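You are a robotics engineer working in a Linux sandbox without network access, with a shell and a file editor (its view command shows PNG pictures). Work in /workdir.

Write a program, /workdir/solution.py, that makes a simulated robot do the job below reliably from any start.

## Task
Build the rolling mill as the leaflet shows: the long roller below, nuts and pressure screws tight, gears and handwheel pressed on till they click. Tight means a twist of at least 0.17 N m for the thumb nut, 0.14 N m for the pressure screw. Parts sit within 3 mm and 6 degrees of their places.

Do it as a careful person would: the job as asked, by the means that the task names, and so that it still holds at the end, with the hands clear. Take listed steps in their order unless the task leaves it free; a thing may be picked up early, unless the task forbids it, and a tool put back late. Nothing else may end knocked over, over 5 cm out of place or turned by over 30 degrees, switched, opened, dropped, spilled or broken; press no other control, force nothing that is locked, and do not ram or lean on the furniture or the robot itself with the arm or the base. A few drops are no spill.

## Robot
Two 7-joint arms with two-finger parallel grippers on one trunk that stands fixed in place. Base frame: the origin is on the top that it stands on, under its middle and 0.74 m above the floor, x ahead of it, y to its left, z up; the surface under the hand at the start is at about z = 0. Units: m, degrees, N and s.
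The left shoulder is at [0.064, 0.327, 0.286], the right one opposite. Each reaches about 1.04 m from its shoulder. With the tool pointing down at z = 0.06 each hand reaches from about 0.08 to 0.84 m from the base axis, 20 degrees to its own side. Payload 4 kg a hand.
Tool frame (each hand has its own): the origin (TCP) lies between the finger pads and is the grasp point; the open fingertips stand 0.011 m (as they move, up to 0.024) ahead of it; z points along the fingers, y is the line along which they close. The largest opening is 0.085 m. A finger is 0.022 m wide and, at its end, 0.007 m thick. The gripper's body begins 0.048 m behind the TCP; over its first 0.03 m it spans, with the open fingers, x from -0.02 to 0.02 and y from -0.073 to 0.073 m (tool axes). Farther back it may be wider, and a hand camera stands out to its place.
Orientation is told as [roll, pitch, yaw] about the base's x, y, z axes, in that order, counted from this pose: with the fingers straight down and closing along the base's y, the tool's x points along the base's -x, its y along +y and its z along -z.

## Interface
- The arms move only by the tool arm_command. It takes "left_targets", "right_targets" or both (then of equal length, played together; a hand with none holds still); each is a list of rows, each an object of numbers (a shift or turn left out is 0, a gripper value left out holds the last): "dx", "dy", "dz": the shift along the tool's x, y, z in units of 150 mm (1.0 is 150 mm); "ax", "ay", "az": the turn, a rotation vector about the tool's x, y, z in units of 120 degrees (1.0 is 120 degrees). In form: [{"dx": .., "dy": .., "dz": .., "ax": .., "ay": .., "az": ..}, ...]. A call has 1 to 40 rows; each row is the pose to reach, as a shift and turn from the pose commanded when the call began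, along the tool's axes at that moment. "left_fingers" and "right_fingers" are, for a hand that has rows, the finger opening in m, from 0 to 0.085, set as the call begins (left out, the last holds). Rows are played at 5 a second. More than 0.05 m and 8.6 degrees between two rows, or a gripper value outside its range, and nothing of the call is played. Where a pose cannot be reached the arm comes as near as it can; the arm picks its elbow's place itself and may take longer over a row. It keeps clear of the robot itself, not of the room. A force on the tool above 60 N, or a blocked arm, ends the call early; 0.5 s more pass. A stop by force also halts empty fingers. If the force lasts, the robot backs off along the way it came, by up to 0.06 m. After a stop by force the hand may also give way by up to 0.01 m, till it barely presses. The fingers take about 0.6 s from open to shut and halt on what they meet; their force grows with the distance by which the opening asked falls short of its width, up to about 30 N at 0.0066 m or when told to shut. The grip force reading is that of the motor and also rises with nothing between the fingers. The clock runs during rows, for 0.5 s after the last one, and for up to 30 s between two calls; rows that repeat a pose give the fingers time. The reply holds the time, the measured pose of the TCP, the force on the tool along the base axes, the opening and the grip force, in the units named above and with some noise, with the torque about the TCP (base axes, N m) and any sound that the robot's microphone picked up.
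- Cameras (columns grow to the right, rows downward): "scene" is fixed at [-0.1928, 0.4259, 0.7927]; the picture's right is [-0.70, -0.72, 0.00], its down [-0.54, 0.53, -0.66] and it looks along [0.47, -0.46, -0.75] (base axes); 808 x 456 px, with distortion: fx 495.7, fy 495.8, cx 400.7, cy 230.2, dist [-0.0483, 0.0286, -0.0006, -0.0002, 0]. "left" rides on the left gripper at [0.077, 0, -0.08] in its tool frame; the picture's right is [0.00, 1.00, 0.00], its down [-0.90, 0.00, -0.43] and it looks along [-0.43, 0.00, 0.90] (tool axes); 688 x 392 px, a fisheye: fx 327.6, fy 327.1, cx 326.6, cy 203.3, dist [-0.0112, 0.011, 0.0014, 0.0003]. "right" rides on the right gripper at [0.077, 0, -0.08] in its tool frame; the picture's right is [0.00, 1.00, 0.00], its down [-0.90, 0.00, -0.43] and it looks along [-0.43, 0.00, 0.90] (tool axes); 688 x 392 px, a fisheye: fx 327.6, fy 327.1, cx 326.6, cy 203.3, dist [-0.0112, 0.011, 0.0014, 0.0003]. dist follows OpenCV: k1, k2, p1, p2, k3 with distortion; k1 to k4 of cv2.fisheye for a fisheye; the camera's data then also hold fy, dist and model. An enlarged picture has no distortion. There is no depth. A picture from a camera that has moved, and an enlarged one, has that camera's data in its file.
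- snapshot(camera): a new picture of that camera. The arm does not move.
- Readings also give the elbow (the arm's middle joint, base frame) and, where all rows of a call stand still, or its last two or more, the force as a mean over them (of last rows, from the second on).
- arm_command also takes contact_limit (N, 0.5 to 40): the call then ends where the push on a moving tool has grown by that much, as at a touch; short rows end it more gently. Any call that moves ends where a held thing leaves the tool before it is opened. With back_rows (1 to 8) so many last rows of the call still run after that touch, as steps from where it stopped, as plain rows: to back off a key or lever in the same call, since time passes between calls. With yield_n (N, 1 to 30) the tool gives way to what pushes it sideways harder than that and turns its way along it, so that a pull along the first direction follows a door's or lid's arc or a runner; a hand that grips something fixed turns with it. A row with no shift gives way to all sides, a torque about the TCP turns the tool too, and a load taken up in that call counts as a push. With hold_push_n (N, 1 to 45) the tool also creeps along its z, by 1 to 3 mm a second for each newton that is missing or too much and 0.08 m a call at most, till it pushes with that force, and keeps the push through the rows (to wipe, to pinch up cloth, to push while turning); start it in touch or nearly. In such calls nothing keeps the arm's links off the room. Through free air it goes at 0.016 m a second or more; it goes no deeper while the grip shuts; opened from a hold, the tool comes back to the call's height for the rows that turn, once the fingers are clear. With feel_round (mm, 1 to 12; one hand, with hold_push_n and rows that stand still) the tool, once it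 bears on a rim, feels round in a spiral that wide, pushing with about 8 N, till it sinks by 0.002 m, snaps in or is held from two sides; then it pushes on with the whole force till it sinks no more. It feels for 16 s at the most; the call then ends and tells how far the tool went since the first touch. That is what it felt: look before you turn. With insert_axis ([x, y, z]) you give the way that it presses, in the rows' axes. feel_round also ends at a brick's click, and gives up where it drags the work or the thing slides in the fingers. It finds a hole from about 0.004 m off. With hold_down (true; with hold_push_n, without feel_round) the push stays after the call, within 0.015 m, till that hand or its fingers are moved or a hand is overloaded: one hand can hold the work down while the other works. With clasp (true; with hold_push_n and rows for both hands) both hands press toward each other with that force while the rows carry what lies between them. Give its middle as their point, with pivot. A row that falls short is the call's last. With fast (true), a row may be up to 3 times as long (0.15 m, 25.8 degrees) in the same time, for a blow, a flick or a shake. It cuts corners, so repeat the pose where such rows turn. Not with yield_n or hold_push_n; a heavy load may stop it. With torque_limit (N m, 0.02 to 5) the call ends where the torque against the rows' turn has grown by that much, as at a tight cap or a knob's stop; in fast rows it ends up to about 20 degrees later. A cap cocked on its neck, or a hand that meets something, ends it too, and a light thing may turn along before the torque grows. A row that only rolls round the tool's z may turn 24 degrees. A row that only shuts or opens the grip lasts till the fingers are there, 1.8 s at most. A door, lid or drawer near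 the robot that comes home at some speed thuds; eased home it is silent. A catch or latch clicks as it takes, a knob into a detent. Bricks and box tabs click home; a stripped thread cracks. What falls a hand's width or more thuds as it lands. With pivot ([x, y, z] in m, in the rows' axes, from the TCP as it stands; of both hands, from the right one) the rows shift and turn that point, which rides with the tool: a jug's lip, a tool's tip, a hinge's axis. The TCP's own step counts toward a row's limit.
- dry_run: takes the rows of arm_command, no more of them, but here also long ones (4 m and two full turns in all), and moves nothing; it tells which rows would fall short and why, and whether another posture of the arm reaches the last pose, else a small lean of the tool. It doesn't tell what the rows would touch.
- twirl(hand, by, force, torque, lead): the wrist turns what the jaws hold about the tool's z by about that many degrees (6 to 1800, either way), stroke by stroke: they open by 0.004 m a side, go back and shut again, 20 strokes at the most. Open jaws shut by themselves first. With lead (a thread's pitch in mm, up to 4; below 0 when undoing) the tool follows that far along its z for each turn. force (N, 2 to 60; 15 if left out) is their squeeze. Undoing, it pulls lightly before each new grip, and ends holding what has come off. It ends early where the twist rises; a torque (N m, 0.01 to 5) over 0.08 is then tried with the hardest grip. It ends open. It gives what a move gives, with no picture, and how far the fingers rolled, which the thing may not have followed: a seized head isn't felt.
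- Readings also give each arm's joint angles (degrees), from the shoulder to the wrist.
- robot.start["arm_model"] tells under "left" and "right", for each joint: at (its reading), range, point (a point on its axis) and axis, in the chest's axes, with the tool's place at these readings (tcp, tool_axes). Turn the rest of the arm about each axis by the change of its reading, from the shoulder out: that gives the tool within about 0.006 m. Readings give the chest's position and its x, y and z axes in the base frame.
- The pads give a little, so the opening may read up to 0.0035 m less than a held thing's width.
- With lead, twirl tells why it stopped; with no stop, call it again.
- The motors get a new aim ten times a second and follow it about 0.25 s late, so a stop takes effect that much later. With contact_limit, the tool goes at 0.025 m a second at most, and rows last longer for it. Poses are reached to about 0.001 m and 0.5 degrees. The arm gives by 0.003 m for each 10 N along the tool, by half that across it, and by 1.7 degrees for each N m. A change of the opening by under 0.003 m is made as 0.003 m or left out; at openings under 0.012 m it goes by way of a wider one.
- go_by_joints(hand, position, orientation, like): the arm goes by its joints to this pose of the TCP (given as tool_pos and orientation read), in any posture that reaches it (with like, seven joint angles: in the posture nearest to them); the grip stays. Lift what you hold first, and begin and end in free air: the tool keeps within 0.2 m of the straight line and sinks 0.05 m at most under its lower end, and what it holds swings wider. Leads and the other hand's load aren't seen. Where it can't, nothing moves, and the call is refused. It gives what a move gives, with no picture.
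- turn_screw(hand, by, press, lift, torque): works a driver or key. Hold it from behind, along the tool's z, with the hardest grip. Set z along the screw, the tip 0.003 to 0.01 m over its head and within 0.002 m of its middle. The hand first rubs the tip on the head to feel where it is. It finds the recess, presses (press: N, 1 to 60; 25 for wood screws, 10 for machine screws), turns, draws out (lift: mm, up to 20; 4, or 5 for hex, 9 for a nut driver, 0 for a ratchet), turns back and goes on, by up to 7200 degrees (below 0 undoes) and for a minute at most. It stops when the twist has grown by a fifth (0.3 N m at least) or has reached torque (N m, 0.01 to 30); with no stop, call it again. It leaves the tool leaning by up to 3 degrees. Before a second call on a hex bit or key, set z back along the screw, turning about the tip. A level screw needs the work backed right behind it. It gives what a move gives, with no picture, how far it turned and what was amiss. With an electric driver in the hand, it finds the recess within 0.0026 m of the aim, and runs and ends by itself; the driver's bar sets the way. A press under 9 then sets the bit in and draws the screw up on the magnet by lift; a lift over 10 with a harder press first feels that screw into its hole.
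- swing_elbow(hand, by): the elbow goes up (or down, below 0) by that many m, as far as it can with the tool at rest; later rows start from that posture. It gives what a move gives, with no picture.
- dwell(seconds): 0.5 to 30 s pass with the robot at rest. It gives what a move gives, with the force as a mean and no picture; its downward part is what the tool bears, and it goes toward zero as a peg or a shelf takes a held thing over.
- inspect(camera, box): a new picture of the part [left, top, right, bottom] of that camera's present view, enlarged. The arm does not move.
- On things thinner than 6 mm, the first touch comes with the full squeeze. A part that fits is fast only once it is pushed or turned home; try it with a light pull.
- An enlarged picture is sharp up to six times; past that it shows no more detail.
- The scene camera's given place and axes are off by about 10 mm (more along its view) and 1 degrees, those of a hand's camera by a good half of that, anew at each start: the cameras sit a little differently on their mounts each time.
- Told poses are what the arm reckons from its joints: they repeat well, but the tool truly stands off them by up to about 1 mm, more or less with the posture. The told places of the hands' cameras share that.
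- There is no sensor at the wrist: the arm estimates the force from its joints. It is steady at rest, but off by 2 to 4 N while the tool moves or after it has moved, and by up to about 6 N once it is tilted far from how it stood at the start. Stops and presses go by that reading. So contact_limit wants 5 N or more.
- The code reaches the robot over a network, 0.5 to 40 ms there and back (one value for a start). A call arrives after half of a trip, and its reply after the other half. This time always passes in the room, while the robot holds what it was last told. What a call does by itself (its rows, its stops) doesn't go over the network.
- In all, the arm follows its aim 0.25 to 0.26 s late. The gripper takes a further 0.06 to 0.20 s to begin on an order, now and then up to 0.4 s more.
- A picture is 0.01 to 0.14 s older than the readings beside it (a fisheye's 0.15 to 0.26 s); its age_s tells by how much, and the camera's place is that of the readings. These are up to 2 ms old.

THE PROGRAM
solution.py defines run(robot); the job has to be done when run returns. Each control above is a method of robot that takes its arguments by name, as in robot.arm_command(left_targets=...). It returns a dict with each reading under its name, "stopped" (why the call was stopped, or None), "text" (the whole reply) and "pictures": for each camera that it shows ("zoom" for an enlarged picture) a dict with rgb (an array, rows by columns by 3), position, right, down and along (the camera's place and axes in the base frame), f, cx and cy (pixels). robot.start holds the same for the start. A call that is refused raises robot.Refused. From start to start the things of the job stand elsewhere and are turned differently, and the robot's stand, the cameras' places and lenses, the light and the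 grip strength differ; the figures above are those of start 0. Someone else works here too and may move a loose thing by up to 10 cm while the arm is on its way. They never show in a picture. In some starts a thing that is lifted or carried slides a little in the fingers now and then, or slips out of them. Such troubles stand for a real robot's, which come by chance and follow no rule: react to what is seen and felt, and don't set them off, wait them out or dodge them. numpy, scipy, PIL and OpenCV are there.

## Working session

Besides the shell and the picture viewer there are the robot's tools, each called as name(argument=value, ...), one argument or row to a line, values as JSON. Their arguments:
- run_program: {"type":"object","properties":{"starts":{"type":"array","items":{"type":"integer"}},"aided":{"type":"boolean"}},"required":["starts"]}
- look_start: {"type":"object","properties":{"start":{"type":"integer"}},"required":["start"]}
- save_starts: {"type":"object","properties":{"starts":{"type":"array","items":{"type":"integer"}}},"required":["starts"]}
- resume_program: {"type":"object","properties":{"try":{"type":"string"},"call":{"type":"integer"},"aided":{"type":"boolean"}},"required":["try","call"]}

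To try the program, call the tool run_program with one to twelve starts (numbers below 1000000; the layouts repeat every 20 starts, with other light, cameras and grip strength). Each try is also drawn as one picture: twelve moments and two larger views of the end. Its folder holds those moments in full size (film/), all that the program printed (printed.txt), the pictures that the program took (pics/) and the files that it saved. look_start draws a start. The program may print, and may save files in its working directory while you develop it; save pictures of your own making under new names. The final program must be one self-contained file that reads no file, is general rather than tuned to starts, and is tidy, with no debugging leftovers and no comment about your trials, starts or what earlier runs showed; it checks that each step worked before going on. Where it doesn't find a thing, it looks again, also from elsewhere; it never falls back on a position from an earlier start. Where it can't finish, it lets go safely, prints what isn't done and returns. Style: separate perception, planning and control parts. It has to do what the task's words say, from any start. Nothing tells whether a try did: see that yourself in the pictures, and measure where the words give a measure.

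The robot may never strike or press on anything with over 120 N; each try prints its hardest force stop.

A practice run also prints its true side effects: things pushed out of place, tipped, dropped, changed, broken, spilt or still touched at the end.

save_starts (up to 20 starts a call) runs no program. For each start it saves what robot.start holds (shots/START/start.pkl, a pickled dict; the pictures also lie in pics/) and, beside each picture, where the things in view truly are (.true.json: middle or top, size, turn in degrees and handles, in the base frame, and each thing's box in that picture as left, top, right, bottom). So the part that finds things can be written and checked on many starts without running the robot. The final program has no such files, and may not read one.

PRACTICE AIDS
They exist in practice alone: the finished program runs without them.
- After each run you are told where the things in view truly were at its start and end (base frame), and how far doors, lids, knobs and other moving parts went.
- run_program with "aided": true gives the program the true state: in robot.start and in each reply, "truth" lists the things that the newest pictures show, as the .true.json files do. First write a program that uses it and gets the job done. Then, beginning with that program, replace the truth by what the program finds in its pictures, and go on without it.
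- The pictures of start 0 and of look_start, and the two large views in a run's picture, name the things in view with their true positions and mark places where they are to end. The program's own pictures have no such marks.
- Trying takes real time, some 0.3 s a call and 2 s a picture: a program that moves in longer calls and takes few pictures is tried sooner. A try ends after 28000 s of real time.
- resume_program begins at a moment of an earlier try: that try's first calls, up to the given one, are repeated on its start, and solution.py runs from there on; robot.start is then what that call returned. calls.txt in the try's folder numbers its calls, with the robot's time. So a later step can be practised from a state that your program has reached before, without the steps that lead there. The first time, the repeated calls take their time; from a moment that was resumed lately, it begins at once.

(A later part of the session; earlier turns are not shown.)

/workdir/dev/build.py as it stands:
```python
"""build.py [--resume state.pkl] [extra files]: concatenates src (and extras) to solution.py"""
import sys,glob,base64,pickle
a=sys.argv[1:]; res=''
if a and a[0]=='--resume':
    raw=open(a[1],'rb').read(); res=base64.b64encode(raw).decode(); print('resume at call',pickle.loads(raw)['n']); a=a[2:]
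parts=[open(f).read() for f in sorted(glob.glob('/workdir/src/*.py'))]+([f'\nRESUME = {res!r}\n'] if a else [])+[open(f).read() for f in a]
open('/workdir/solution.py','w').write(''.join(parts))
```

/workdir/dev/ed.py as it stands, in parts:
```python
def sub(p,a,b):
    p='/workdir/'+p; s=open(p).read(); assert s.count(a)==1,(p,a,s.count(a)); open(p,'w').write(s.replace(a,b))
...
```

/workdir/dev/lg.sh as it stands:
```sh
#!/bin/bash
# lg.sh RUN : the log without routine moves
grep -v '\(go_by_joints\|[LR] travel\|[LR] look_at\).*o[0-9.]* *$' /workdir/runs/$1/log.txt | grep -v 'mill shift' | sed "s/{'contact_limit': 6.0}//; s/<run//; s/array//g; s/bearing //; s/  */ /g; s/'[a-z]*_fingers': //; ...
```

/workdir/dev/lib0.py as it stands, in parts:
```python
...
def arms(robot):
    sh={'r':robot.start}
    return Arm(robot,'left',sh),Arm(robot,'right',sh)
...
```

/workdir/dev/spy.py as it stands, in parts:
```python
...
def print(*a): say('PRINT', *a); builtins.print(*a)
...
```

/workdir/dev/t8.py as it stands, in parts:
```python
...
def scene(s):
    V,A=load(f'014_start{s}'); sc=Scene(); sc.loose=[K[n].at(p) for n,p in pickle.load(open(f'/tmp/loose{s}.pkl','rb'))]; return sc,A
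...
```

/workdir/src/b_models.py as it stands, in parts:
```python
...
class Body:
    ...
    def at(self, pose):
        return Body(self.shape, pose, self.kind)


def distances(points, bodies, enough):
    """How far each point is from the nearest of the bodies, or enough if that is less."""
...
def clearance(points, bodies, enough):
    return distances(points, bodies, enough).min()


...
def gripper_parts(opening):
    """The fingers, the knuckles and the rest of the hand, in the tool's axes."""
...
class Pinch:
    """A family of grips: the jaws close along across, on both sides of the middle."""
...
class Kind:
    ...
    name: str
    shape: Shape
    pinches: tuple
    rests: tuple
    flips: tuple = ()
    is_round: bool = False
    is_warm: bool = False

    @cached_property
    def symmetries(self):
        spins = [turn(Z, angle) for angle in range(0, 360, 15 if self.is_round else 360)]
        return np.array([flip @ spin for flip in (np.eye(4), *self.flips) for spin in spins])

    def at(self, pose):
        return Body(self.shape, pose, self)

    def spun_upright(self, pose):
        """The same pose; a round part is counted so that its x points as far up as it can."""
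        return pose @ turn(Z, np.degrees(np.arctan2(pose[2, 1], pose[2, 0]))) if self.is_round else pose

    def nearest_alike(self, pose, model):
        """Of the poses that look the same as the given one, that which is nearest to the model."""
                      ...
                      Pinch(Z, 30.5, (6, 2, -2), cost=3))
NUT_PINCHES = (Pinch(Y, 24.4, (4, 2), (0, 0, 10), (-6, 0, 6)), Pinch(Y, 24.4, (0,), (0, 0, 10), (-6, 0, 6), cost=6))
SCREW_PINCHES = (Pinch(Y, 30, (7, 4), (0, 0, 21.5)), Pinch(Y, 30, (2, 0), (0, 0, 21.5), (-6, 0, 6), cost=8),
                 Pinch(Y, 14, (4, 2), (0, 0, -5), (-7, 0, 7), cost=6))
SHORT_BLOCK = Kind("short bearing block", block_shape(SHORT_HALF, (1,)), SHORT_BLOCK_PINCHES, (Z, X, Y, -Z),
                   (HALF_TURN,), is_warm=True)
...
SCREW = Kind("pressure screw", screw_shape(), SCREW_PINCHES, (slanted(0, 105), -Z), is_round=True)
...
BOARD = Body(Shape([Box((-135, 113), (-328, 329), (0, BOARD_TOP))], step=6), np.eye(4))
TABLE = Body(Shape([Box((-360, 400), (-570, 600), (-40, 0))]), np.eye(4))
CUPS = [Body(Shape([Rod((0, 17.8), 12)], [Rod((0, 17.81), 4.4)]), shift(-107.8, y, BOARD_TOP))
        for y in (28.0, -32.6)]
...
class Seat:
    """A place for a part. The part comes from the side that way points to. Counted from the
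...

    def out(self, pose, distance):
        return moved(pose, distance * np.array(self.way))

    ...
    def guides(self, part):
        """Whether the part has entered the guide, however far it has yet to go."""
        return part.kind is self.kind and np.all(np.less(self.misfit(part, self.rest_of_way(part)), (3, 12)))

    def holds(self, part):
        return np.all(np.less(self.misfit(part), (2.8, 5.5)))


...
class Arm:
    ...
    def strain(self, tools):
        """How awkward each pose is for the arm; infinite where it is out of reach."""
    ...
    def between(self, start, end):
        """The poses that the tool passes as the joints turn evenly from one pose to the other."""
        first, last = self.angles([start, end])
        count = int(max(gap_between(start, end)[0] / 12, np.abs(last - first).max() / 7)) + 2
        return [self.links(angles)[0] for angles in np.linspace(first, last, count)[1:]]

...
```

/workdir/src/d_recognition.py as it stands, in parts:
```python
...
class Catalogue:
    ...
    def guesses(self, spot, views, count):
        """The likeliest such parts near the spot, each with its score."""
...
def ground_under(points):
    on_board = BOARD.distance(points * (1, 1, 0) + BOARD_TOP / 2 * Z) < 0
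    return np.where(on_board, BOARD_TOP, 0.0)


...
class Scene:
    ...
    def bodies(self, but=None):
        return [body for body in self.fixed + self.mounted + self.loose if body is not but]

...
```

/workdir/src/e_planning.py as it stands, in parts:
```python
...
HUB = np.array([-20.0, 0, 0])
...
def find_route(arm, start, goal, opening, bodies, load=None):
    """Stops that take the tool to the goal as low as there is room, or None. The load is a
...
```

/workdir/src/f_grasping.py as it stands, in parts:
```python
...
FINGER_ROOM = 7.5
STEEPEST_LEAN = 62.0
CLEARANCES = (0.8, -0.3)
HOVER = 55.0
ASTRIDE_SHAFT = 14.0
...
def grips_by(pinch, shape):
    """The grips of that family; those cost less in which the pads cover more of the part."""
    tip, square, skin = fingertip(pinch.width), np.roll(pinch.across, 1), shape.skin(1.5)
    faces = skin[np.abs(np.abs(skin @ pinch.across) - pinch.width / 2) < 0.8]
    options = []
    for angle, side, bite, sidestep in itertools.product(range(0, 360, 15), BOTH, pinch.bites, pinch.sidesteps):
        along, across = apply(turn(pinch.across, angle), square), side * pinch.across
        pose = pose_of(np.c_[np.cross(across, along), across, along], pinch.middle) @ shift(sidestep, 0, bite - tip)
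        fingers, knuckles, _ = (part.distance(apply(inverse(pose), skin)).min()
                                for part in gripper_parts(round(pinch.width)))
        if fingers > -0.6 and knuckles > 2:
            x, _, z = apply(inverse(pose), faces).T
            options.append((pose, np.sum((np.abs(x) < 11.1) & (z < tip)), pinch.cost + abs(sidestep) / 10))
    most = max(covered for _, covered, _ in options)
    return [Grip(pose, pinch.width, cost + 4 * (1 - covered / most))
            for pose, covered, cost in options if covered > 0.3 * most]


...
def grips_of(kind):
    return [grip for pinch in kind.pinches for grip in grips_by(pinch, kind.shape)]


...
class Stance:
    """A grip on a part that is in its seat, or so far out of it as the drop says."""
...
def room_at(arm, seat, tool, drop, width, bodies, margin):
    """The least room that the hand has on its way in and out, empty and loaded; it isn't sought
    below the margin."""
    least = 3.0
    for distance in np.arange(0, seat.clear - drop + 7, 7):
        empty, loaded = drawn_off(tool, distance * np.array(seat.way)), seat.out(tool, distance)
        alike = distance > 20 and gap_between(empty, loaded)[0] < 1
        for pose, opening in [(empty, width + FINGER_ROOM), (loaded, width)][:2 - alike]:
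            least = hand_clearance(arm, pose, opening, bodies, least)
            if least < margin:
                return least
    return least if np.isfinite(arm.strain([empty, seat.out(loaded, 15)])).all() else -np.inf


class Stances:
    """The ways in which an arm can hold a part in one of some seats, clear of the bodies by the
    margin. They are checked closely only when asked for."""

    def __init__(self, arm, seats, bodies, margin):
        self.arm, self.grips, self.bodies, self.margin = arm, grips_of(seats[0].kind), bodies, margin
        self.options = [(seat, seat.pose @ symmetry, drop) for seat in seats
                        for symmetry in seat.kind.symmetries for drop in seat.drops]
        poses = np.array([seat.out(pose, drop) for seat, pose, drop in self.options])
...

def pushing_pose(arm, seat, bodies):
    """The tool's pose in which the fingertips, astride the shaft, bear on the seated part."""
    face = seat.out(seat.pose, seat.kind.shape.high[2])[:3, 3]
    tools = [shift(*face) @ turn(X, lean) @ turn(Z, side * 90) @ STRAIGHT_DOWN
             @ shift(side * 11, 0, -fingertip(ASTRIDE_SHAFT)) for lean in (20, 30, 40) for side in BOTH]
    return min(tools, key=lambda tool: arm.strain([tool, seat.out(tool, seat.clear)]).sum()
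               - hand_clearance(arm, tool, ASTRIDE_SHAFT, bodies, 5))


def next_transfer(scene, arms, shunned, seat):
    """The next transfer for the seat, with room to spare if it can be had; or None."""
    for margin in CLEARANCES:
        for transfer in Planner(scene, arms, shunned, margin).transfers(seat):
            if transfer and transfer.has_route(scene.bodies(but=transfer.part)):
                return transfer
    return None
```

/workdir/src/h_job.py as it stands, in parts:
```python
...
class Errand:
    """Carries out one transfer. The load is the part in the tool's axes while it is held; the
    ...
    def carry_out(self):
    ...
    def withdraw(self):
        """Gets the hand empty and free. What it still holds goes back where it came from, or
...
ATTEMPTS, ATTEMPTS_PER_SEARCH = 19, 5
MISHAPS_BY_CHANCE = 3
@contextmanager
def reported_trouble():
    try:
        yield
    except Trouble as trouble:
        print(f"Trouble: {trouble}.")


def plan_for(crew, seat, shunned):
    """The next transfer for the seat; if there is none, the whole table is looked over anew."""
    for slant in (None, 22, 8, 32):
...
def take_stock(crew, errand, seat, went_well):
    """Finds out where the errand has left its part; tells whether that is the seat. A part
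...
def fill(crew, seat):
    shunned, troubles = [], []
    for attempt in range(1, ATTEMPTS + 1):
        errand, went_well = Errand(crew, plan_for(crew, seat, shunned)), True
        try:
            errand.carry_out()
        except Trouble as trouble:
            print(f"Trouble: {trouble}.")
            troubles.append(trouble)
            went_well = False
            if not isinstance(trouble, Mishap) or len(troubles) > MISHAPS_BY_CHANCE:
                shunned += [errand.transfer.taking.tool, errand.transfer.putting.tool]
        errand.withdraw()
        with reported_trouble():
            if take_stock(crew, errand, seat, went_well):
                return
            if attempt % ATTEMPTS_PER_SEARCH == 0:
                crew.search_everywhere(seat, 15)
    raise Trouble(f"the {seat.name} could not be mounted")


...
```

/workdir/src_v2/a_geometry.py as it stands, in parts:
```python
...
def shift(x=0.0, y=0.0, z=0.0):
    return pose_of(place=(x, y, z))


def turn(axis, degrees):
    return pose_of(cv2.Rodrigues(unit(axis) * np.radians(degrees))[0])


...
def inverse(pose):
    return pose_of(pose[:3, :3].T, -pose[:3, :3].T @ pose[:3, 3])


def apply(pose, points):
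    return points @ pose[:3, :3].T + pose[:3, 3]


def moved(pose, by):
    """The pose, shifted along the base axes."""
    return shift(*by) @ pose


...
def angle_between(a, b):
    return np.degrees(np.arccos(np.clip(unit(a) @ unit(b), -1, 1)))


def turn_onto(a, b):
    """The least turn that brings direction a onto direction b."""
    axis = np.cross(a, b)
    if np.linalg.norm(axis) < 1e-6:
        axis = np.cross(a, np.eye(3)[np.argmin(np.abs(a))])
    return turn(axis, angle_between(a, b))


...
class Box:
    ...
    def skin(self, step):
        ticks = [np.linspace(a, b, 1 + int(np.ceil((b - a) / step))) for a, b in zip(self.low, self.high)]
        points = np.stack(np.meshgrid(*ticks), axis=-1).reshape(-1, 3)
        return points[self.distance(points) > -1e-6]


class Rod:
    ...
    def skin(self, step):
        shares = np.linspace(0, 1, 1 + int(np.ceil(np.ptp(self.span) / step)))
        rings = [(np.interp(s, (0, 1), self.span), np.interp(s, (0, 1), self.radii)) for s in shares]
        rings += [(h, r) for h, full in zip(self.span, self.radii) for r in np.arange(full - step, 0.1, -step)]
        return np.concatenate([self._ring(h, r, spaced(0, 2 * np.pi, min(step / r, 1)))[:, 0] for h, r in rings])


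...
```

```bash
cd /workdir && rm -rf src_v3 && cp -r src src_v3 && cd dev && python - <<'E'
from ed import *
between('src/f_grasping.py','class Stances:','def pushing_pose','''def rough_room(tools, width, bodies):
    """For each of many poses, the room that the outer corners of the open gripper have."""
    fingers, knuckles, _ = gripper_parts(round(width + FINGER_ROOM))
    corners = np.concatenate([fingers.corners[fingers.corners[:, 2] > 0], knuckles.corners[-20:]])
    points = corners @ tools[:, :3, :3].transpose(0, 2, 1) + tools[:, None, :3, 3]
    return distances(points.reshape(-1, 3), bodies + [TABLE], ENOUGH_ROOM).reshape(len(tools), -1).min(axis=1)


class Stances:
    """The ways in which the arms can hold a part in some seats, clear of the bodies by the margin.
    A hold is an arm with a grip. What each hold costs at the least in each seat is first guessed,
    and checked closely only when that is asked for."""

    def __init__(self, arms, seats, bodies, margin, shunned):
        self.seats, self.bodies, self.margin, self.shunned = seats, bodies, margin, shunned
        self.holds, self.checked = list(itertools.product(arms, grips_of(seats[0].kind))), {}
        self.efforts, self.guesses = np.stack([self.guess(arms, seat) for seat in seats], axis=2)
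        self.least = self.guesses.min(axis=2)

    def guess(self, arms, seat):
        """What each hold costs in each of the seat's options, without and with the want of room."""
        grips = grips_of(seat.kind)
        poses = np.array([seat.out(pose, drop) for pose, drop in seat.options])
        tools = poses[None] @ np.array([grip.pose for grip in grips])[:, None]
        lean, tip_over = np.degrees(np.arccos(np.clip(-tools[..., 2, 2], -1, 1))), np.abs(tools[..., 2, 1])
        axial, widths = np.array([(grip.is_axial, grip.width) for grip in grips]).T[..., None]
        usable = (lean < STEEPEST_LEAN) & (tip_over < 0.7) & ((axial > 0) | (seat.torque == 0))
        room, efforts = np.full(lean.shape, -np.inf), np.full((len(arms), *lean.shape), np.inf)
        for some, width in ((usable & (widths == width), width) for width in np.unique(widths)):
            if some.any():
                room[some] = rough_room(tools[some], width, self.bodies)
        if np.any(room >= self.margin):
            efforts[:, room >= self.margin] = [arm.strain(tools[room >= self.margin]) for arm in arms]
        efforts += (lean / 30) ** 2 + 3 * tip_over + np.array([drop for _, drop in seat.options]) / 4
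        for tool in self.shunned:
            efforts += 3 * (np.sum((tools - tool)[..., :3, :] ** 2 / (0.1, 0.1, 0.1, 400), axis=(2, 3)) < 1)
        return np.array([np.concatenate(efforts), np.concatenate(efforts + ENOUGH_ROOM - room)], np.float32)

    def check(self, cell):
        """Finds the cheapest stance for a hold and a seat; tells whether the guess was near it."""
        if cell in self.checked:
            return True
        (arm, grip), seat = self.holds[cell[0]], self.seats[cell[1]]
        guessed, self.least[cell] = self.least[cell], np.inf
        for k in np.argsort(self.guesses[cell]):
            if self.guesses[cell][k] >= self.least[cell] - 0.1:
                break
            pose, drop = seat.options[k]
            room = room_at(arm, seat, seat.out(pose, drop) @ grip.pose, drop, grip.width, self.bodies, self.margin)
            cost = self.efforts[cell][k] + ENOUGH_ROOM - room
            if room >= self.margin and cost < self.least[cell]:
                self.checked[cell], self.least[cell] = Stance(seat, pose, drop, grip, cost), cost
        return self.least[cell] < guessed + 0.3


@dataclass(frozen=True, eq=False)
class Transfer:
    arm: Arm
    part: Body
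    taking: Stance
    putting: Stance

    @property
    def cost(self):
        return self.taking.grip.cost + self.taking.cost + self.putting.cost

    @property
    def is_in_place(self):
        """Whether the part is in its guide already and only has to be fastened."""
        return self.taking.seat is self.putting.seat

    def has_route(self, bodies):
        grip = self.taking.grip
        start, goal = (end.seat.out(end.pose, end.seat.clear) @ grip.pose for end in (self.taking, self.putting))
        return find_route(self.arm, start, goal, grip.width, bodies, self.part.at(inverse(grip.pose))) is not None


def free_spots(radius, bodies, surroundings, count=4):
    """Level places with much room around and above them, well apart from each other."""
    spots = np.array([(x, y, 0.0) for x in range(-260, 81, 20) for y in range(-300, 301, 20)])
    spots[:, 2] = ground_under(spots)
    ring = np.array([apply(turn(Z, angle), (radius + 8) * X) for angle in range(0, 360, 45)])
    spots = spots[np.all(ground_under(spots[:, None] + ring) == spots[:, 2:], axis=1)]
    room = np.minimum(distances(spots + 10 * Z, [body for body in bodies if body is not BOARD], 200) - radius,
                      distances(spots + 150 * Z, surroundings, 200) - 90)
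    costs = np.where(room > 12, np.linalg.norm(spots - HUB, axis=1) / 20 - np.minimum(room, 55), np.inf)
    chosen = []
    for k in np.argsort(costs)[:np.isfinite(costs).sum()]:
        if len(chosen) < count and all(np.linalg.norm(spots[k] - spot) > 90 for spot in chosen):
            chosen.append(spots[k])
    return chosen


def resting_seats(part, bodies, surroundings):
    """Seats in which the part could be put down for a while."""
    kind, poses = part.kind, []
    for spot, rest in itertools.product(free_spots(kind.shape.radius, bodies, surroundings), kind.rests):
        yaws = [0] if kind.is_round and abs(rest[2]) == 1 else range(0, 360, 45)
        place = spot - np.min(kind.shape.corners @ rest) * Z
        poses += [shift(*place) @ turn(Z, yaw) @ turn_onto(rest, Z) for yaw in yaws]
    cups = [cup for cup in CUPS if kind is SCREW and clearance(apply(cup.pose, 25 * Z)[None], bodies + [part], 5) >= 5]
    return ([Seat("free place", kind, pose, 40, drops=(1, 4)) for pose in poses]
            + [Seat("cup", kind, moved(cup.pose, 29 * Z), 32, 16.8, (1, 5)) for cup in cups])


def seat_under(part):
    return Seat("old place", part.kind, part.kind.spun_upright(part.pose), HOVER, 10)


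def turn_needed(part, seat):
    """How far the part must be tipped to fit the seat."""
    return min(angle_between((part.pose @ symmetry)[2, :3], seat.pose[2, :3]) for symmetry in part.kind.symmetries)


def cheapest_chain(tables):
    """The tables give the costs by hold and seat: of taking a part from its one seat, of putting
    it down, of taking it from there, and so on. Gives a (hold, seat) for each table, or nothing."""
    legs, still_to_pay = list(zip(tables[::2], tables[1::2])), [0]
    for taking, putting in reversed(legs[1:]):
        still_to_pay.insert(0, np.min(taking + np.min(putting + still_to_pay[0], axis=1, keepdims=True), axis=0))
    cells, origin = [], 0
    for (taking, putting), rest in zip(legs, still_to_pay):
        totals = taking[:, [origin]] + putting + rest
        if np.isinf(totals.min()):
            return []
        hold, target = np.unravel_index(np.argmin(totals), totals.shape)
        cells += [(hold, origin), (hold, target)]
        origin = target
    return cells


class Planner:
    """Chooses the next transfer. The arms come with what it costs to call on each; the shunned
    poses of the tool have been tried before."""

    def __init__(self, scene, arms, shunned, margin):
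        self.scene, self.arms, self.shunned, self.margin = scene, arms, shunned, margin

    def stances(self, part, seats):
        return Stances(self.arms, seats, self.scene.bodies(but=part), self.margin, self.shunned)

    def first_transfer(self, part, stages):
        """The first transfer of the cheapest chain that leads through the stages, or None."""
        first, second, dead_ends = *stages[:2], 0
        fees = np.array([[self.arms[arm] + grip.cost] for arm, grip in first.holds]) / 2
        while dead_ends < 3 and (cells := cheapest_chain([stage.least + fees for stage in stages])):
            if all(stage.check(cell) for stage, cell in zip(stages, cells)):
                arm, _ = first.holds[cells[0][0]]
                transfer = Transfer(arm, part, first.checked[cells[0]], second.checked[cells[1]])
                if transfer.has_route(first.bodies):
                    return transfer
                first.least[cells[0]] = second.least[cells[1]] = np.inf
                dead_ends += 1
        return None

    def straight_into(self, seat, part):
        origin = seat if seat.catch and seat.guides(part) else seat_under(part)
        return self.first_transfer(part, [self.stances(part, [origin]), self.stances(part, [seat])])

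    def put_down(self, part, seat):
        """A transfer that puts the part down elsewhere; if it fits the seat, then so that it can
        go on to there with the fewest further stops."""
        surroundings = [body for arm in self.arms for body in arm.surroundings()]
        rests = resting_seats(part, self.scene.bodies(but=part), surroundings)
        if not rests:
            return None
        start, down = self.stances(part, [seat_under(part)]), self.stances(part, rests)
        if seat is None or part.kind is not seat.kind:
            return self.first_transfer(part, [start, down])
        up, end = self.stances(part, [seat_under(part.at(rest.pose)) for rest in rests]), self.stances(part, [seat])
        chains = ([start, *stops * [down, up], end] for stops in (1, 2, 3))
        return next(filter(None, (self.first_transfer(part, stages) for stages in chains)), None)

    def in_the_way(self, seat):
        """The loose parts that lie in the seat or on the way into it."""
        path = np.concatenate([apply(seat.out(seat.pose, distance), seat.kind.shape.skin(4))
                               for distance in np.arange(0, seat.clear, 4)])
        return [part for part in self.scene.loose if clearance(path, [part], 0) < 0]

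    def transfers(self, seat):
        """What would help to fill the seat, the best first: to bring a part there, to put a part
        down better, or to take away what hems it in."""
        parts = self.in_the_way(seat)[:1] or sorted(
            (part for part in self.scene.loose if part.kind is seat.kind), key=lambda part: turn_needed(part, seat))
        direct = filter(None, (self.straight_into(seat, part) for part in parts if part.kind is seat.kind))
        yield min(direct, key=lambda transfer: transfer.cost + self.arms[transfer.arm], default=None)
        for part in parts:
            yield self.put_down(part, seat)
        for part in parts:
            gaps = {other: other.distance(part.place) for other in self.scene.loose if other is not part}
            for other in sorted((other for other in gaps if gaps[other] < 80), key=gaps.get):
                yield self.put_down(other, None)


''')
between('src/f_grasping.py','def next_transfer',None,'''def next_transfer(scene, arms, shunned, seat):
    """The next transfer for the seat, with room to spare if it can be had; or None."""
    planners = (Planner(scene, arms, shunned, margin) for margin in CLEARANCES)
    return next((transfer for planner in planners for transfer in planner.transfers(seat) if transfer), None)
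''')
sub('src/f_grasping.py','CLEARANCES = (0.8, -0.3)\n','CLEARANCES, ENOUGH_ROOM = (0.8, -0.3), 3.0\n')
sub('src/f_grasping.py','least = 3.0\n','least = ENOUGH_ROOM\n')
sub('src/f_grasping.py','np.abs(skin @ pinch.across)','np.abs((skin - pinch.middle) @ pinch.across)')
sub('src/b_models.py','''    def out(self, pose, distance):''','''    @cached_property
    def options(self):
        """The poses in which the part fits, each with each drop."""
        return list(itertools.product(self.pose @ self.kind.symmetries, self.drops))

    def out(self, pose, distance):''')
between('src/b_models.py','NUT_PINCHES =','SHORT_BLOCK = ','''NUT_PINCHES = (Pinch(Y, 24.4, (4, 2), (0, 0, 10), (-6, 0, 6)), Pinch(Y, 24.4, (0,), (0, 0, 10), (-6, 0, 6), cost=6),
               Pinch(Z, 15, (3,), (0, 0, 7.5), (-6, 0, 6), cost=4))
SCREW_PINCHES = (Pinch(Y, 30, (7, 4), (0, 0, 21.5)), Pinch(Z, 12.9, (-8.5,), (0, 0, 21.55), cost=6),
                 Pinch(Y, 14, (4, 2), (0, 0, -5), (-7, 0, 7), cost=6))
''')
sub('src/h_job.py','''    shunned, troubles = [], []
    for attempt in range(1, ATTEMPTS + 1):
        errand, went_well = Errand(crew, plan_for(crew, seat, shunned)), True
        try:
            errand.carry_out()
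        except Trouble as trouble:
            print(f"Trouble: {trouble}.")
            troubles.append(trouble)
            went_well = False
            if not isinstance(trouble, Mishap) or len(troubles) > MISHAPS_BY_CHANCE:
                shunned += [errand.transfer.taking.tool, errand.transfer.putting.tool]
        errand.withdraw()
        with reported_trouble():
            if take_stock(crew, errand, seat, went_well):
''','''    """Runs errands till the seat has its part. Unless chance has spoilt an errand, the next ones
    go about it in another way."""
    shunned, mishaps = [], 0
    for attempt in range(1, ATTEMPTS + 1):
        errand = Errand(crew, plan_for(crew, seat, shunned))
        with reported_trouble() as troubles:
            errand.carry_out()
        by_chance = any(isinstance(trouble, Mishap) for trouble in troubles)
        mishaps += by_chance
        if not by_chance or mishaps > MISHAPS_BY_CHANCE:
            shunned += [errand.transfer.taking.tool, errand.transfer.putting.tool]
        errand.withdraw()
        with reported_trouble():
            if take_stock(crew, errand, seat, went_well=not troubles):
''')
sub('src/h_job.py','''def reported_trouble():
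    try:
        yield
    except Trouble as trouble:
        print(f"Trouble: {trouble}.")
''','''def reported_trouble():
    """Lets the job go on after a trouble, which is printed and put into the list."""
    troubles = []
    try:
        yield troubles
    except Trouble as trouble:
        print(f"Trouble: {trouble}.")
        troubles.append(trouble)
''')
E
cat t7.py
```

```text
from st import *
import os; LOUD=os.environ.get('LOUD')
def plan_all(sc,A):
    cur=A['right']; out=[]
    for step in STEPS:
        for seat in step:
            if any(b.kind is seat.kind and np.linalg.norm(b.place - seat.pose[:3, 3]) < 6 for b in sc.mounted): continue
            for i in range(6):
                t0=time.time(); tr=next_transfer(sc,{a:0 if a is cur else 0.5 for a in A.values()},[],seat)
                if tr is None: out.append(f'NONE {seat.name}'); break
                cur=tr.arm; sc.loose.remove(tr.part); b=tr.part.at(tr.putting.pose)
                out.append('%s%s %s c%.0f w%d l%d/%d d%g %.0fs'%(seat.name[:5],'>%s %s'%(tr.part.kind.name[:5],tr.putting.seat.name[:4]) if tr.putting.seat is not seat else '','L' if cur is A['left'] else 'R',tr.cost,tr.taking.grip.width,angle_between(tr.taking.tool[:3,2],-Z),angle_between(tr.putting.tool[:3,2],-Z),tr.putting.drop,time.time()-t0))
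                if LOUD: print(out[-1],flush=True)
                if tr.putting.seat is seat: sc.mounted.append(b); break
                sc.loose.append(b)
    return ' | '.join(out)
for s in sys.argv[1:]:
    if s.endswith('pkl'): sc,A=state(s)
    else:
        V,A=load(f'014_start{s}'); sc=Scene(); sc.add([K[n].at(p) for n,p in pickle.load(open(f'/tmp/loose{s}.pkl','rb'))])
    print(s,plan_all(sc,A),flush=True)
```

```bash
cd /workdir/dev; export OMP_NUM_THREADS=1; (timeout 570 /usr/bin/time -f %MkB python t7.py ../runs/030_start33/state04.pkl ../runs/026_start5/state12.pkl > /tmp/a.txt 2>&1 &  timeout 570 python t7.py ../runs/030_start29/state12.pkl ../runs/030_start22/state00.pkl > /tmp/b.txt 2>&1; wait); cat /tmp/a.txt /tmp/b.txt
```

```text
timeout: failed to run command ‘/usr/bin/time’: No such file or directory
../runs/030_start29/state12.pkl press>press free L c10 w12 l33/15 d1 26s | press>press cup R c5 w30 l14/60 d1 8s | press R c0 w30 l0/0 d0 0s | brass L c6 w30 l14/14 d0 3s | black L c7 w30 l16/21 d0 5s | handw L c5 w75 l33/30 d0 9s
../runs/030_start22/state00.pkl lower R c4 w22 l0/0 d5 1s | lower>short free R c7 w33 l10/30 d1 16s | lower>short free L c12 w33 l44/45 d1 22s | lower L c4 w22 l0/0 d5 1s | long  L c2 w30 l0/0 d0.5 1s | middl L c3 w22 l15/14 d0.5 2s | middl L c3 w22 l0/0 d0.5 1s | short L c2 w30 l0/0 d0.5 1s | upper L c6 w22 l15/14 d9.5 4s | upper R c6 w22 l0/0 d9.5 2s | top b R c2 w29 l14/14 d0.5 0s | thumb>thumb free L c2 w24 l6/14 d1 12s | thumb L c1 w24 l0/0 d0 1s | thumb>thumb free R c2 w24 l18/0 d1 27s | thumb>thumb free R c7 w24 l45/45 d4 12s | thumb R c1 w24 l0/0 d0 0s | press>press cup R c7 w30 l20/60 d1 8s | press R c0 w30 l0/0 d0 0s | press>press cup L c4 w30 l30/45 d1 8s | press L c0 w30 l0/0 d0 0s | brass L c6 w30 l14/14 d0 3s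 | black L c6 w30 l15/14 d0 5s | handw L c4 w75 l29/30 d0 6s
```

```bash
cd /workdir/dev; export OMP_NUM_THREADS=1; echo "import resource; print(resource.getrusage(resource.RUSAGE_SELF).ru_maxrss/1e3,'MB')" >> t7.py; (timeout 570 python t7.py ../runs/030_start33/state04.pkl > /tmp/a.txt 2>&1 &  timeout 570 python t7.py ../runs/026_start5/state12.pkl ../runs/030_start29/state00.pkl > /tmp/b.txt 2>&1; wait); cat /tmp/a.txt /tmp/b.txt; cd ..;  python dev/build.py --resume runs/030_start29/state12.pkl dev/spy.py
```

```text
../runs/030_start33/state04.pkl middl>tall  free L c4 w33 l0/0 d1 28s | middl>tall  free R c9 w33 l45/45 d1 7s | middl R c2 w22 l0/0 d0.5 1s | short R c2 w30 l0/0 d0.5 1s | upper R c6 w22 l0/0 d9.5 4s | upper R c6 w22 l0/0 d9.5 2s | top b R c2 w29 l15/14 d0.5 1s | thumb R c1 w24 l0/0 d0 2s | thumb L c1 w24 l0/0 d0 1s | press>press cup R c6 w30 l14/60 d1 9s | press L c0 w30 l0/0 d0 0s | press>press free L c3 w30 l15/30 d1 9s | press>press cup L c4 w30 l44/29 d1 9s | press L c0 w30 l0/0 d0 0s | brass L c6 w30 l14/14 d0 3s | black L c6 w30 l14/14 d0 5s | handw L c4 w75 l29/30 d0 7s
142.296 MB
../runs/026_start5/state12.pkl press>handw free R c10 w75 l45/44 d4 34s | press>press free R c11 w12 l46/15 d1 14s | press>press cup R c4 w30 l29/45 d1 9s | press L c0 w30 l0/0 d0 0s | brass L c7 w30 l14/14 d0 4s | black L c7 w30 l15/14 d0 5s | handw R c10 w75 l44/46 d0 8s
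../runs/030_start29/state00.pkl lower L c8 w22 l21/15 d10 6s | lower R c9 w22 l16/29 d15 1s | long  R c2 w30 l0/0 d0.5 1s | middl R c2 w22 l0/0 d0.5 3s | middl>tall  free R c9 w22 l45/44 d1 10s | middl R c2 w22 l0/0 d0.5 1s | short R c2 w30 l15/14 d0.5 1s | upper R c6 w22 l0/0 d9.5 3s | upper R c6 w22 l0/0 d9.5 1s | top b L c1 w29 l0/0 d0.5 1s | thumb L c1 w24 l0/0 d0 2s | thumb>thumb free L c2 w24 l15/15 d1 13s | thumb R c1 w24 l0/0 d0 1s | press>press cup L c3 w30 l28/29 d1 8s | press L c0 w30 l0/0 d0 1s | press>press free R c4 w30 l21/15 d1 12s | press>press cup R c4 w30 l29/45 d1 8s | press R c0 w30 l0/0 d0 0s | brass L c6 w30 l13/14 d0 2s | black L c6 w30 l14/21 d0 5s | handw L c5 w75 l33/30 d0 9s
184.932 MB
resume at call 596
```

resume_program(
  try="030_start29",
  call=596,
)

```text
start 29: the program ran to its end; ended at 2444 s after 202 calls; force stops 0; side effects: none; picture: runs/031_start29/film.png
truly, at the start (base frame, m): short bearing block middle [0.126, 0.096, 0.014], turned -58.0 degrees; tall bearing block middle [0.071, 0.08, 0.015], turned 81.0 degrees; short bearing block middle [0.18, 0.222, 0.019], turned -90.0 degrees; short bearing block middle [0.295, 0.291, 0.015], turned 52.0 degrees; tall bearing block middle [0.234, 0.051, 0.027], turned 146.0 degrees; short bearing block middle [0.242, 0.222, 0.019], turned -90.0 degrees; long roller middle [0.33, 0.158, 0.027], turned 180.0 degrees; short roller middle [0.35, -0.254, 0.027], turned 180.0 degrees; top bridge middle [0.273, -0.248, 0.027], turned -90.0 degrees; brass gear middle [0.195, -0.224, 0.027], turned 180.0 degrees; black gear middle [0.195, -0.279, 0.027], turned 180.0 degrees; handwheel middle [0.195, -0.34, 0.05], turned 180.0 degrees; thumb nut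 middle [0.11, -0.241, 0.008], turned 69.0 degrees; pressure screw middle [0.122, -0.199, 0.017], turned -161.0 degrees; thumb nut middle [0.196, -0.151, 0.02], turned 15.0 degrees; pressure screw middle [0.165, 0.024, 0.023], turned 143.0 degrees
truly, at the end (base frame, m): short bearing block middle [0.275, -0.005, 0.053], turned -90.0 degrees; tall bearing block middle [0.275, -0.005, 0.075], turned 90.0 degrees; short bearing block middle [0.275, -0.005, 0.098], turned -90.0 degrees; short bearing block middle [0.275, -0.089, 0.053], turned -90.0 degrees; tall bearing block middle [0.275, -0.089, 0.075], turned -90.0 degrees; short bearing block middle [0.275, -0.089, 0.098], turned -90.0 degrees; long roller middle [0.275, -0.06, 0.06], turned 180.0 degrees; short roller middle [0.275, -0.052, 0.09], turned 180.0 degrees; top bridge middle [0.275, -0.047, 0.115], turned -90.0 degrees; brass gear middle [0.275, -0.106, 0.06], turned 178.0 degrees; black gear middle [0.275, -0.106, 0.09], turned 180.0 degrees; handwheel middle [0.275, -0.121, 0.06], turned 180.0 degrees; thumb nut middle [0.252, -0.005, 0.126], turned 161.0 degrees; pressure screw middle [0.275, -0.005, 0.133], turned 28.0 degrees; thumb nut middle [0.298, -0.089, 0.126], turned 26.0 degrees; pressure screw middle [0.275, -0.089, 0.133], turned 26.0 degrees
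The rolling mill is built.
```

```bash
cd /workdir; dev/lg.sh 031_start29 150 | head -60; grep -n -B14 -A3 "PRINT" runs/030_start39/log.txt | grep -A17 "brass gear share" | tail -22 | cut -c1-200
```

```text
CHECKPOINT 12 call 596 cpu 1 07:03:42
PLAN pressure screw 25s -> free place c10.4 w12 lean 33/15 drop 1 from [-179. -206. 10.] grip [ 0. -21.55 32.84]
 #598 1826s L set_opening<open_for<look_closely {0.0204} at [378.75 377.09 602.81] F[-0. 0. -0.] o22.1 
followed pressure screw 1 ('0.82', ([ 0.11, -0.5 , 0.22]), ([-0.03, 0.07, 0.29]))
 #603 1840s L ease<pick_up at [-160.94 -207.91 64.51] F[-2. 0. 0.] o22.1 
 #604 1842s L ease<pick_up at [-159.03 -213.4 43.62] F[-2. 0. 1.] o22.1 
 #605 1844s L set_opening<grip<pick_up {0.0039} at [-159.03 -213.4 43.62] F[-2. 0. 1.] o13.2 
 #606 1846s L ease<back_out<pick_up {'contact_limit': 13.0} at [-158.58 -212.92 98.6 ] F[-1. 1. -2.] o13.2 
in hand pressure screw share 0.71 change [0.01 0.01 0.03] [ 0.15 -0.02 -0.07]
 #612 1862s L ease<put at [-68.95 168.42 60.53] F[-1. -0. -0.] o13.2 
 #613 1863s L set_opening<open_for<release {0.0204} at [-68.85 168.42 60.53] F[-1. -0. 1.] o20.4 
 #614 1866s L ease<back_out<withdraw {'contact_limit': 13.0} at [-58.91 159.18 107.78] F[-1. 1. -0.] o20.4 
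followed pressure screw 2 None
followed pressure screw 4 None
found 3s 3 views; of {'pressure screw': 1} [('pressur', [-68.0, 149.0, 23.0], 75, 0.6)]
PLAN pressure screw 8s -> cup c4.8 w30 lean 14/60 drop 1 from [-68. 149. 22.] grip [18.62 0. 27.3 ]
 #640 1941s R set_opening<open_for<look_closely {0.0375} at [-100.46 102.22 115.79] F[2. 0. 2.] o37.6 
followed pressure screw 2 ('0.61', ([ 0.81, 1.72, -0.51]), ([ 0.41, -0.23, 1.74]))
 #644 1950s R ease<pick_up at [-89.23 162.07 65.39] F[2. 3. 3.] o37.6 
 #645 1953s R ease<pick_up at [-88.91 162.45 43.19] F[3. 3. 2.] o37.6 
 #646 1954s R set_opening<grip<pick_up {0.021} at [-89.01 162.35 43.19] F[2. 2. 2.] o30.0 
 #647 1957s R ease<back_out<pick_up {'contact_limit': 13.0} at [-89.25 162.31 98.29] F[ 2. 1. -1.] o30.0 
in hand pressure screw share 0.73 change [-0.51 0.42 -0.28] [-0.11 -0.36 0.19]
 #652 1968s R ease<put at [-108.05 39.09 92.27] F[4. 1. 2.] o30.0 
in hand pressure screw share 0.78 change [0.04 0.27 0.03] [-0.08 -0.04 0.14]
 #655 1971s R ease<feed<put at [-108.65 39.88 85.57] F[4. 2. 3.] o30.0 STOP8 the force on the tool 
 #656 1974s R ease<feed<put at [-108.14 41.26 70.97] F[3. 1. 0.] o30.0 
 #657 1976s R set_opening<open_for<release {0.0375} at [-108.14 41.26 70.97] F[3. 1. 1.] o37.6 
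 #658 1978s R ease<back_out<withdraw {'contact_limit': 13.0} at [-107.86 41.61 112.27] F[2. 0. 2.] o37.6 j7 7.6 
followed pressure screw 2 ('0.78', ([0.12, 0.61, 0.12]), ([ 0.87, -0.37, 0. ]))
PLAN pressure screw 0s -> pressure screw c0.2 w30 lean 0/0 drop 0 from [-108. 29. 40.] grip [-0. 0. 38.05]
 #667 2003s R set_opening<open_for<look_closely {0.0375} at [-141.25 45.5 142.78] F[0. 2. 1.] o37.6 
followed pressure screw 2 ('0.78', ([-0.84, -1.38, 0.55]), ([-2.2 , 2.16, 0.02]))
 #671 2012s R ease<pick_up at [-107.47 27.42 100.31] F[ 2. -0. 0.] o37.6 
 #672 2014s R ease<pick_up at [-106.87 27.99 78.61] F[-0. 1. 4.] o37.6 
 #673 2016s R set_opening<grip<pick_up {0.021} at [-106.97 27.89 78.71] F[-1. 1. 5.] o30.0 
 #674 2019s R ease<back_out<pick_up {'contact_limit': 13.0} at [-107.38 28.36 134.31] F[-0. 0. 1.] o30.0 
in hand pressure screw share 0.71 change [0. 0.32 1.4 ] [-0.23 1.02 0. ]
 #680 2027s R ease<put at [ 0.12 41.93 195.2 ] F[ 1. -0. 0.] o30.0 
in hand pressure screw share 0.69 change [-0. -0.07 -0.21] [-0.09 -0.01 0. ]
 #683 2031s R ease<feed<put at [ -0.28 41.81 180.3 ] F[0. 0. 1.] o30.0 
 #684 2032s R put<run at [ -0.08 41.61 178.5 ] F[-2. -0. 2.] o30.0 
 #685 2034s R set_opening<open_for<release {0.0375} at [ 0.32 41.91 177.7 ] F[ 2. -1. 2.] o38.0 
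 #686 2035s R ease<screw_tight at [ -0.17 42. 173.19] F[ 2. -1. 2.] o38.0 j7 -55.8 
 #687 2098s R twirl<screw_tight {'by': 720, 'force': 25, 'torque': 0.21, 'lead': 1.25} at [ -0.27 41.8 171.19] F[-1. 1. 1.] o44.3 j7 -49.7 fingers rol
 #688 2098s R ease<screw_tight at [ 0.13 41.6 172.29] F[-2. 0. 0.] o44.3 j7 -50.0 
 #689 2160s R twirl<screw_tight {'by': 720, 'force': 25, 'torque': 0.21, 'lead': 1.25} at [ 0.03 41.7 169.49] F[ 1. -0. 1.] o44.3 j7 -49.5 fingers rol
 #690 2161s R ease<screw_tight at [ -0.47 42.6 173.89] F[-0. 0. -1.] o44.3 j7 -49.7 
 #691 2232s R twirl<screw_tight {'by': 720, 'force': 25, 'torque': 0.21, 'lead': 1.25} at [ 0.63 41.8 171.79] F[ 1. -0. 1.] o44.7 j7 -43.6 STOP the tw
 #692 2235s R ease<back_out<withdraw {'contact_limit': 13.0} at [ 0.23 41.79 245.7 ] F[ 1. -2. 1.] o44.7 j7 -45.8 
followed pressure screw 2 ('0.75', ([-0.03, -0.39, -0.3 ]), ([-0.17, 0.68, 0. ]))
CHECKPOINT 13 call 697 cpu 59 07:08:11
PLAN brass gear 3s -> brass gear c5.8 w30 lean 14/14 drop 0 from [ -80. -176. 27.] grip [-8.5 0. 20.05]
 #703 2261s L set_opening<open_for<look_closely {0.0375} at [ -31.01 -181.59 124.9 ] F[-1. 2. -0.] o37.2 
followed brass gear 2 ('0.73', ([-0.02, 0.29, 0.24]), ([ 0.12, -0.01, -0.84]))
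 #709 2275s L ease<pick_up at [ -80.81 -188.9 66.38] F[-1. -0. 1.] o37.2 
 #710 2278s L ease<pick_up at [ -80.89 -189.2 45.09] F[-1. -0. 2.] o37.2 
 #711 2279s L set_opening<grip<pick_up {0.021} at [ -80.89 -189.2 45.09] F[-1. -0. 2.] o29.2 
 #712 2282s L ease<back_out<pick_up {'contact_limit': 13.0} at [ -80.24 -189.52 100.07] F[-2. 0. -2.] o29.2 
in hand brass gear share 0.49 change [0.23 0.02 0.86] [0. 1.01 0.01]
498-in hand brass gear share 0.68 change [ 0.2   0.36 -0.73] [-0.   -0.3   0.01]
499-mill shift [ 0.24  0.23 -0.  ][0. 0. 0.]
500-  #646 2053s L ease<put<run {'contact_limit': 6.0} at [   0.32 -107.27   75.63] F[ 1. -3. -1.] o29.2  
501-in hand brass gear share 0.00 change [0. 0. 0.] [ 0. -0. -0.]
502-mill shift [0. 0. 0.][0. 0. 0.]
503-  #649 2057s L ease<feed<put {'contact_limit': 6.0} at [  0.07 -93.16  76.93] F[ 2. -2.  2.] o29.2 STOP stopped in row 13 (left hand): the force on the tool changed by as much as was asked; the co
504-  #650 2060s L ease<feed<put {'contact_limit': 6.0} at [  0.15 -86.37  77.03] F[ 1. -1.  2.] o29.2 STOP stopped in row 9 (left hand): the force on the tool changed by as much as was asked; the com
505-  #651 2061s L ease<feed<put {'contact_limit': 6.0} at [ -0.26 -82.36  76.93] F[ 2. -3.  2.] o29.2 STOP stopped in row 6 (left hand): the force on the tool changed by as much as was asked; the com
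506-  #652 2063s L ease<feed<put {'contact_limit': 6.0} at [ -0.16 -80.87  76.93] F[ 1. -1.  2.] o29.2 STOP stopped in row 5 (left hand): the force on the tool changed by as much as was asked; the com
507-  #653 2081s L feel_for_hole<feed<put {'hold_push_n': 8, 'feel_round': 3} at [ -0.39 -72.65  77.81] F[  1. -10.  -4.] o29.2  the left tool went since the first touch: [-0.0003, 0.0011, 0.0008]
508-  #654 2082s L ease<feed<put {'contact_limit': 6.0} at [ -0.68 -73.76  77.12] F[ 0. -4. -2.] o29.2  
509-  #655 2099s L feel_for_hole<feed<put {'hold_push_n': 8, 'feel_round': 3} at [  0.81 -72.25  78.02] F[ 2. -9. -5.] o29.2  the left tool went since the first touch: [0.0017, 0.0011, 0.001]
510-  #656 2100s L ease<feed<put {'contact_limit': 6.0} at [  1.31 -72.65  77.62] F[ 0. -3. -4.] o29.2  
511:PRINT Trouble: the brass gear does not go into its place.
512-  #657 2103s L ease<back_out<put_back {'contact_limit': 13.0} at [  -0.13 -122.06   75.93] F[ 1.  0. -3.] o29.2  
513-  #658 2104s L ease<back_out<put_back {'contact_limit': 13.0} at [   0.18 -126.07   74.74] F[ 0.  0. -3.] o29.2  
514-  #659 2105s L travel<put<put_back  at [   1.08 -125.65  110.13] F[ 0. -2. -3.] o29.2  
--
605-mill shift [0.33 0.63 0.  ][-0. -0.  0.]
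606-  #762 2319s L ease<feed<put {'contact_limit': 6.0} at [  2.69 -75.43  62.98] F[-1. -2. -3.] o75.2  
607-  #763 2321s L push_till_click<put<run  at [  2.59 -74.83  62.68] F[ 0. -4. -4.] o75.2  
```

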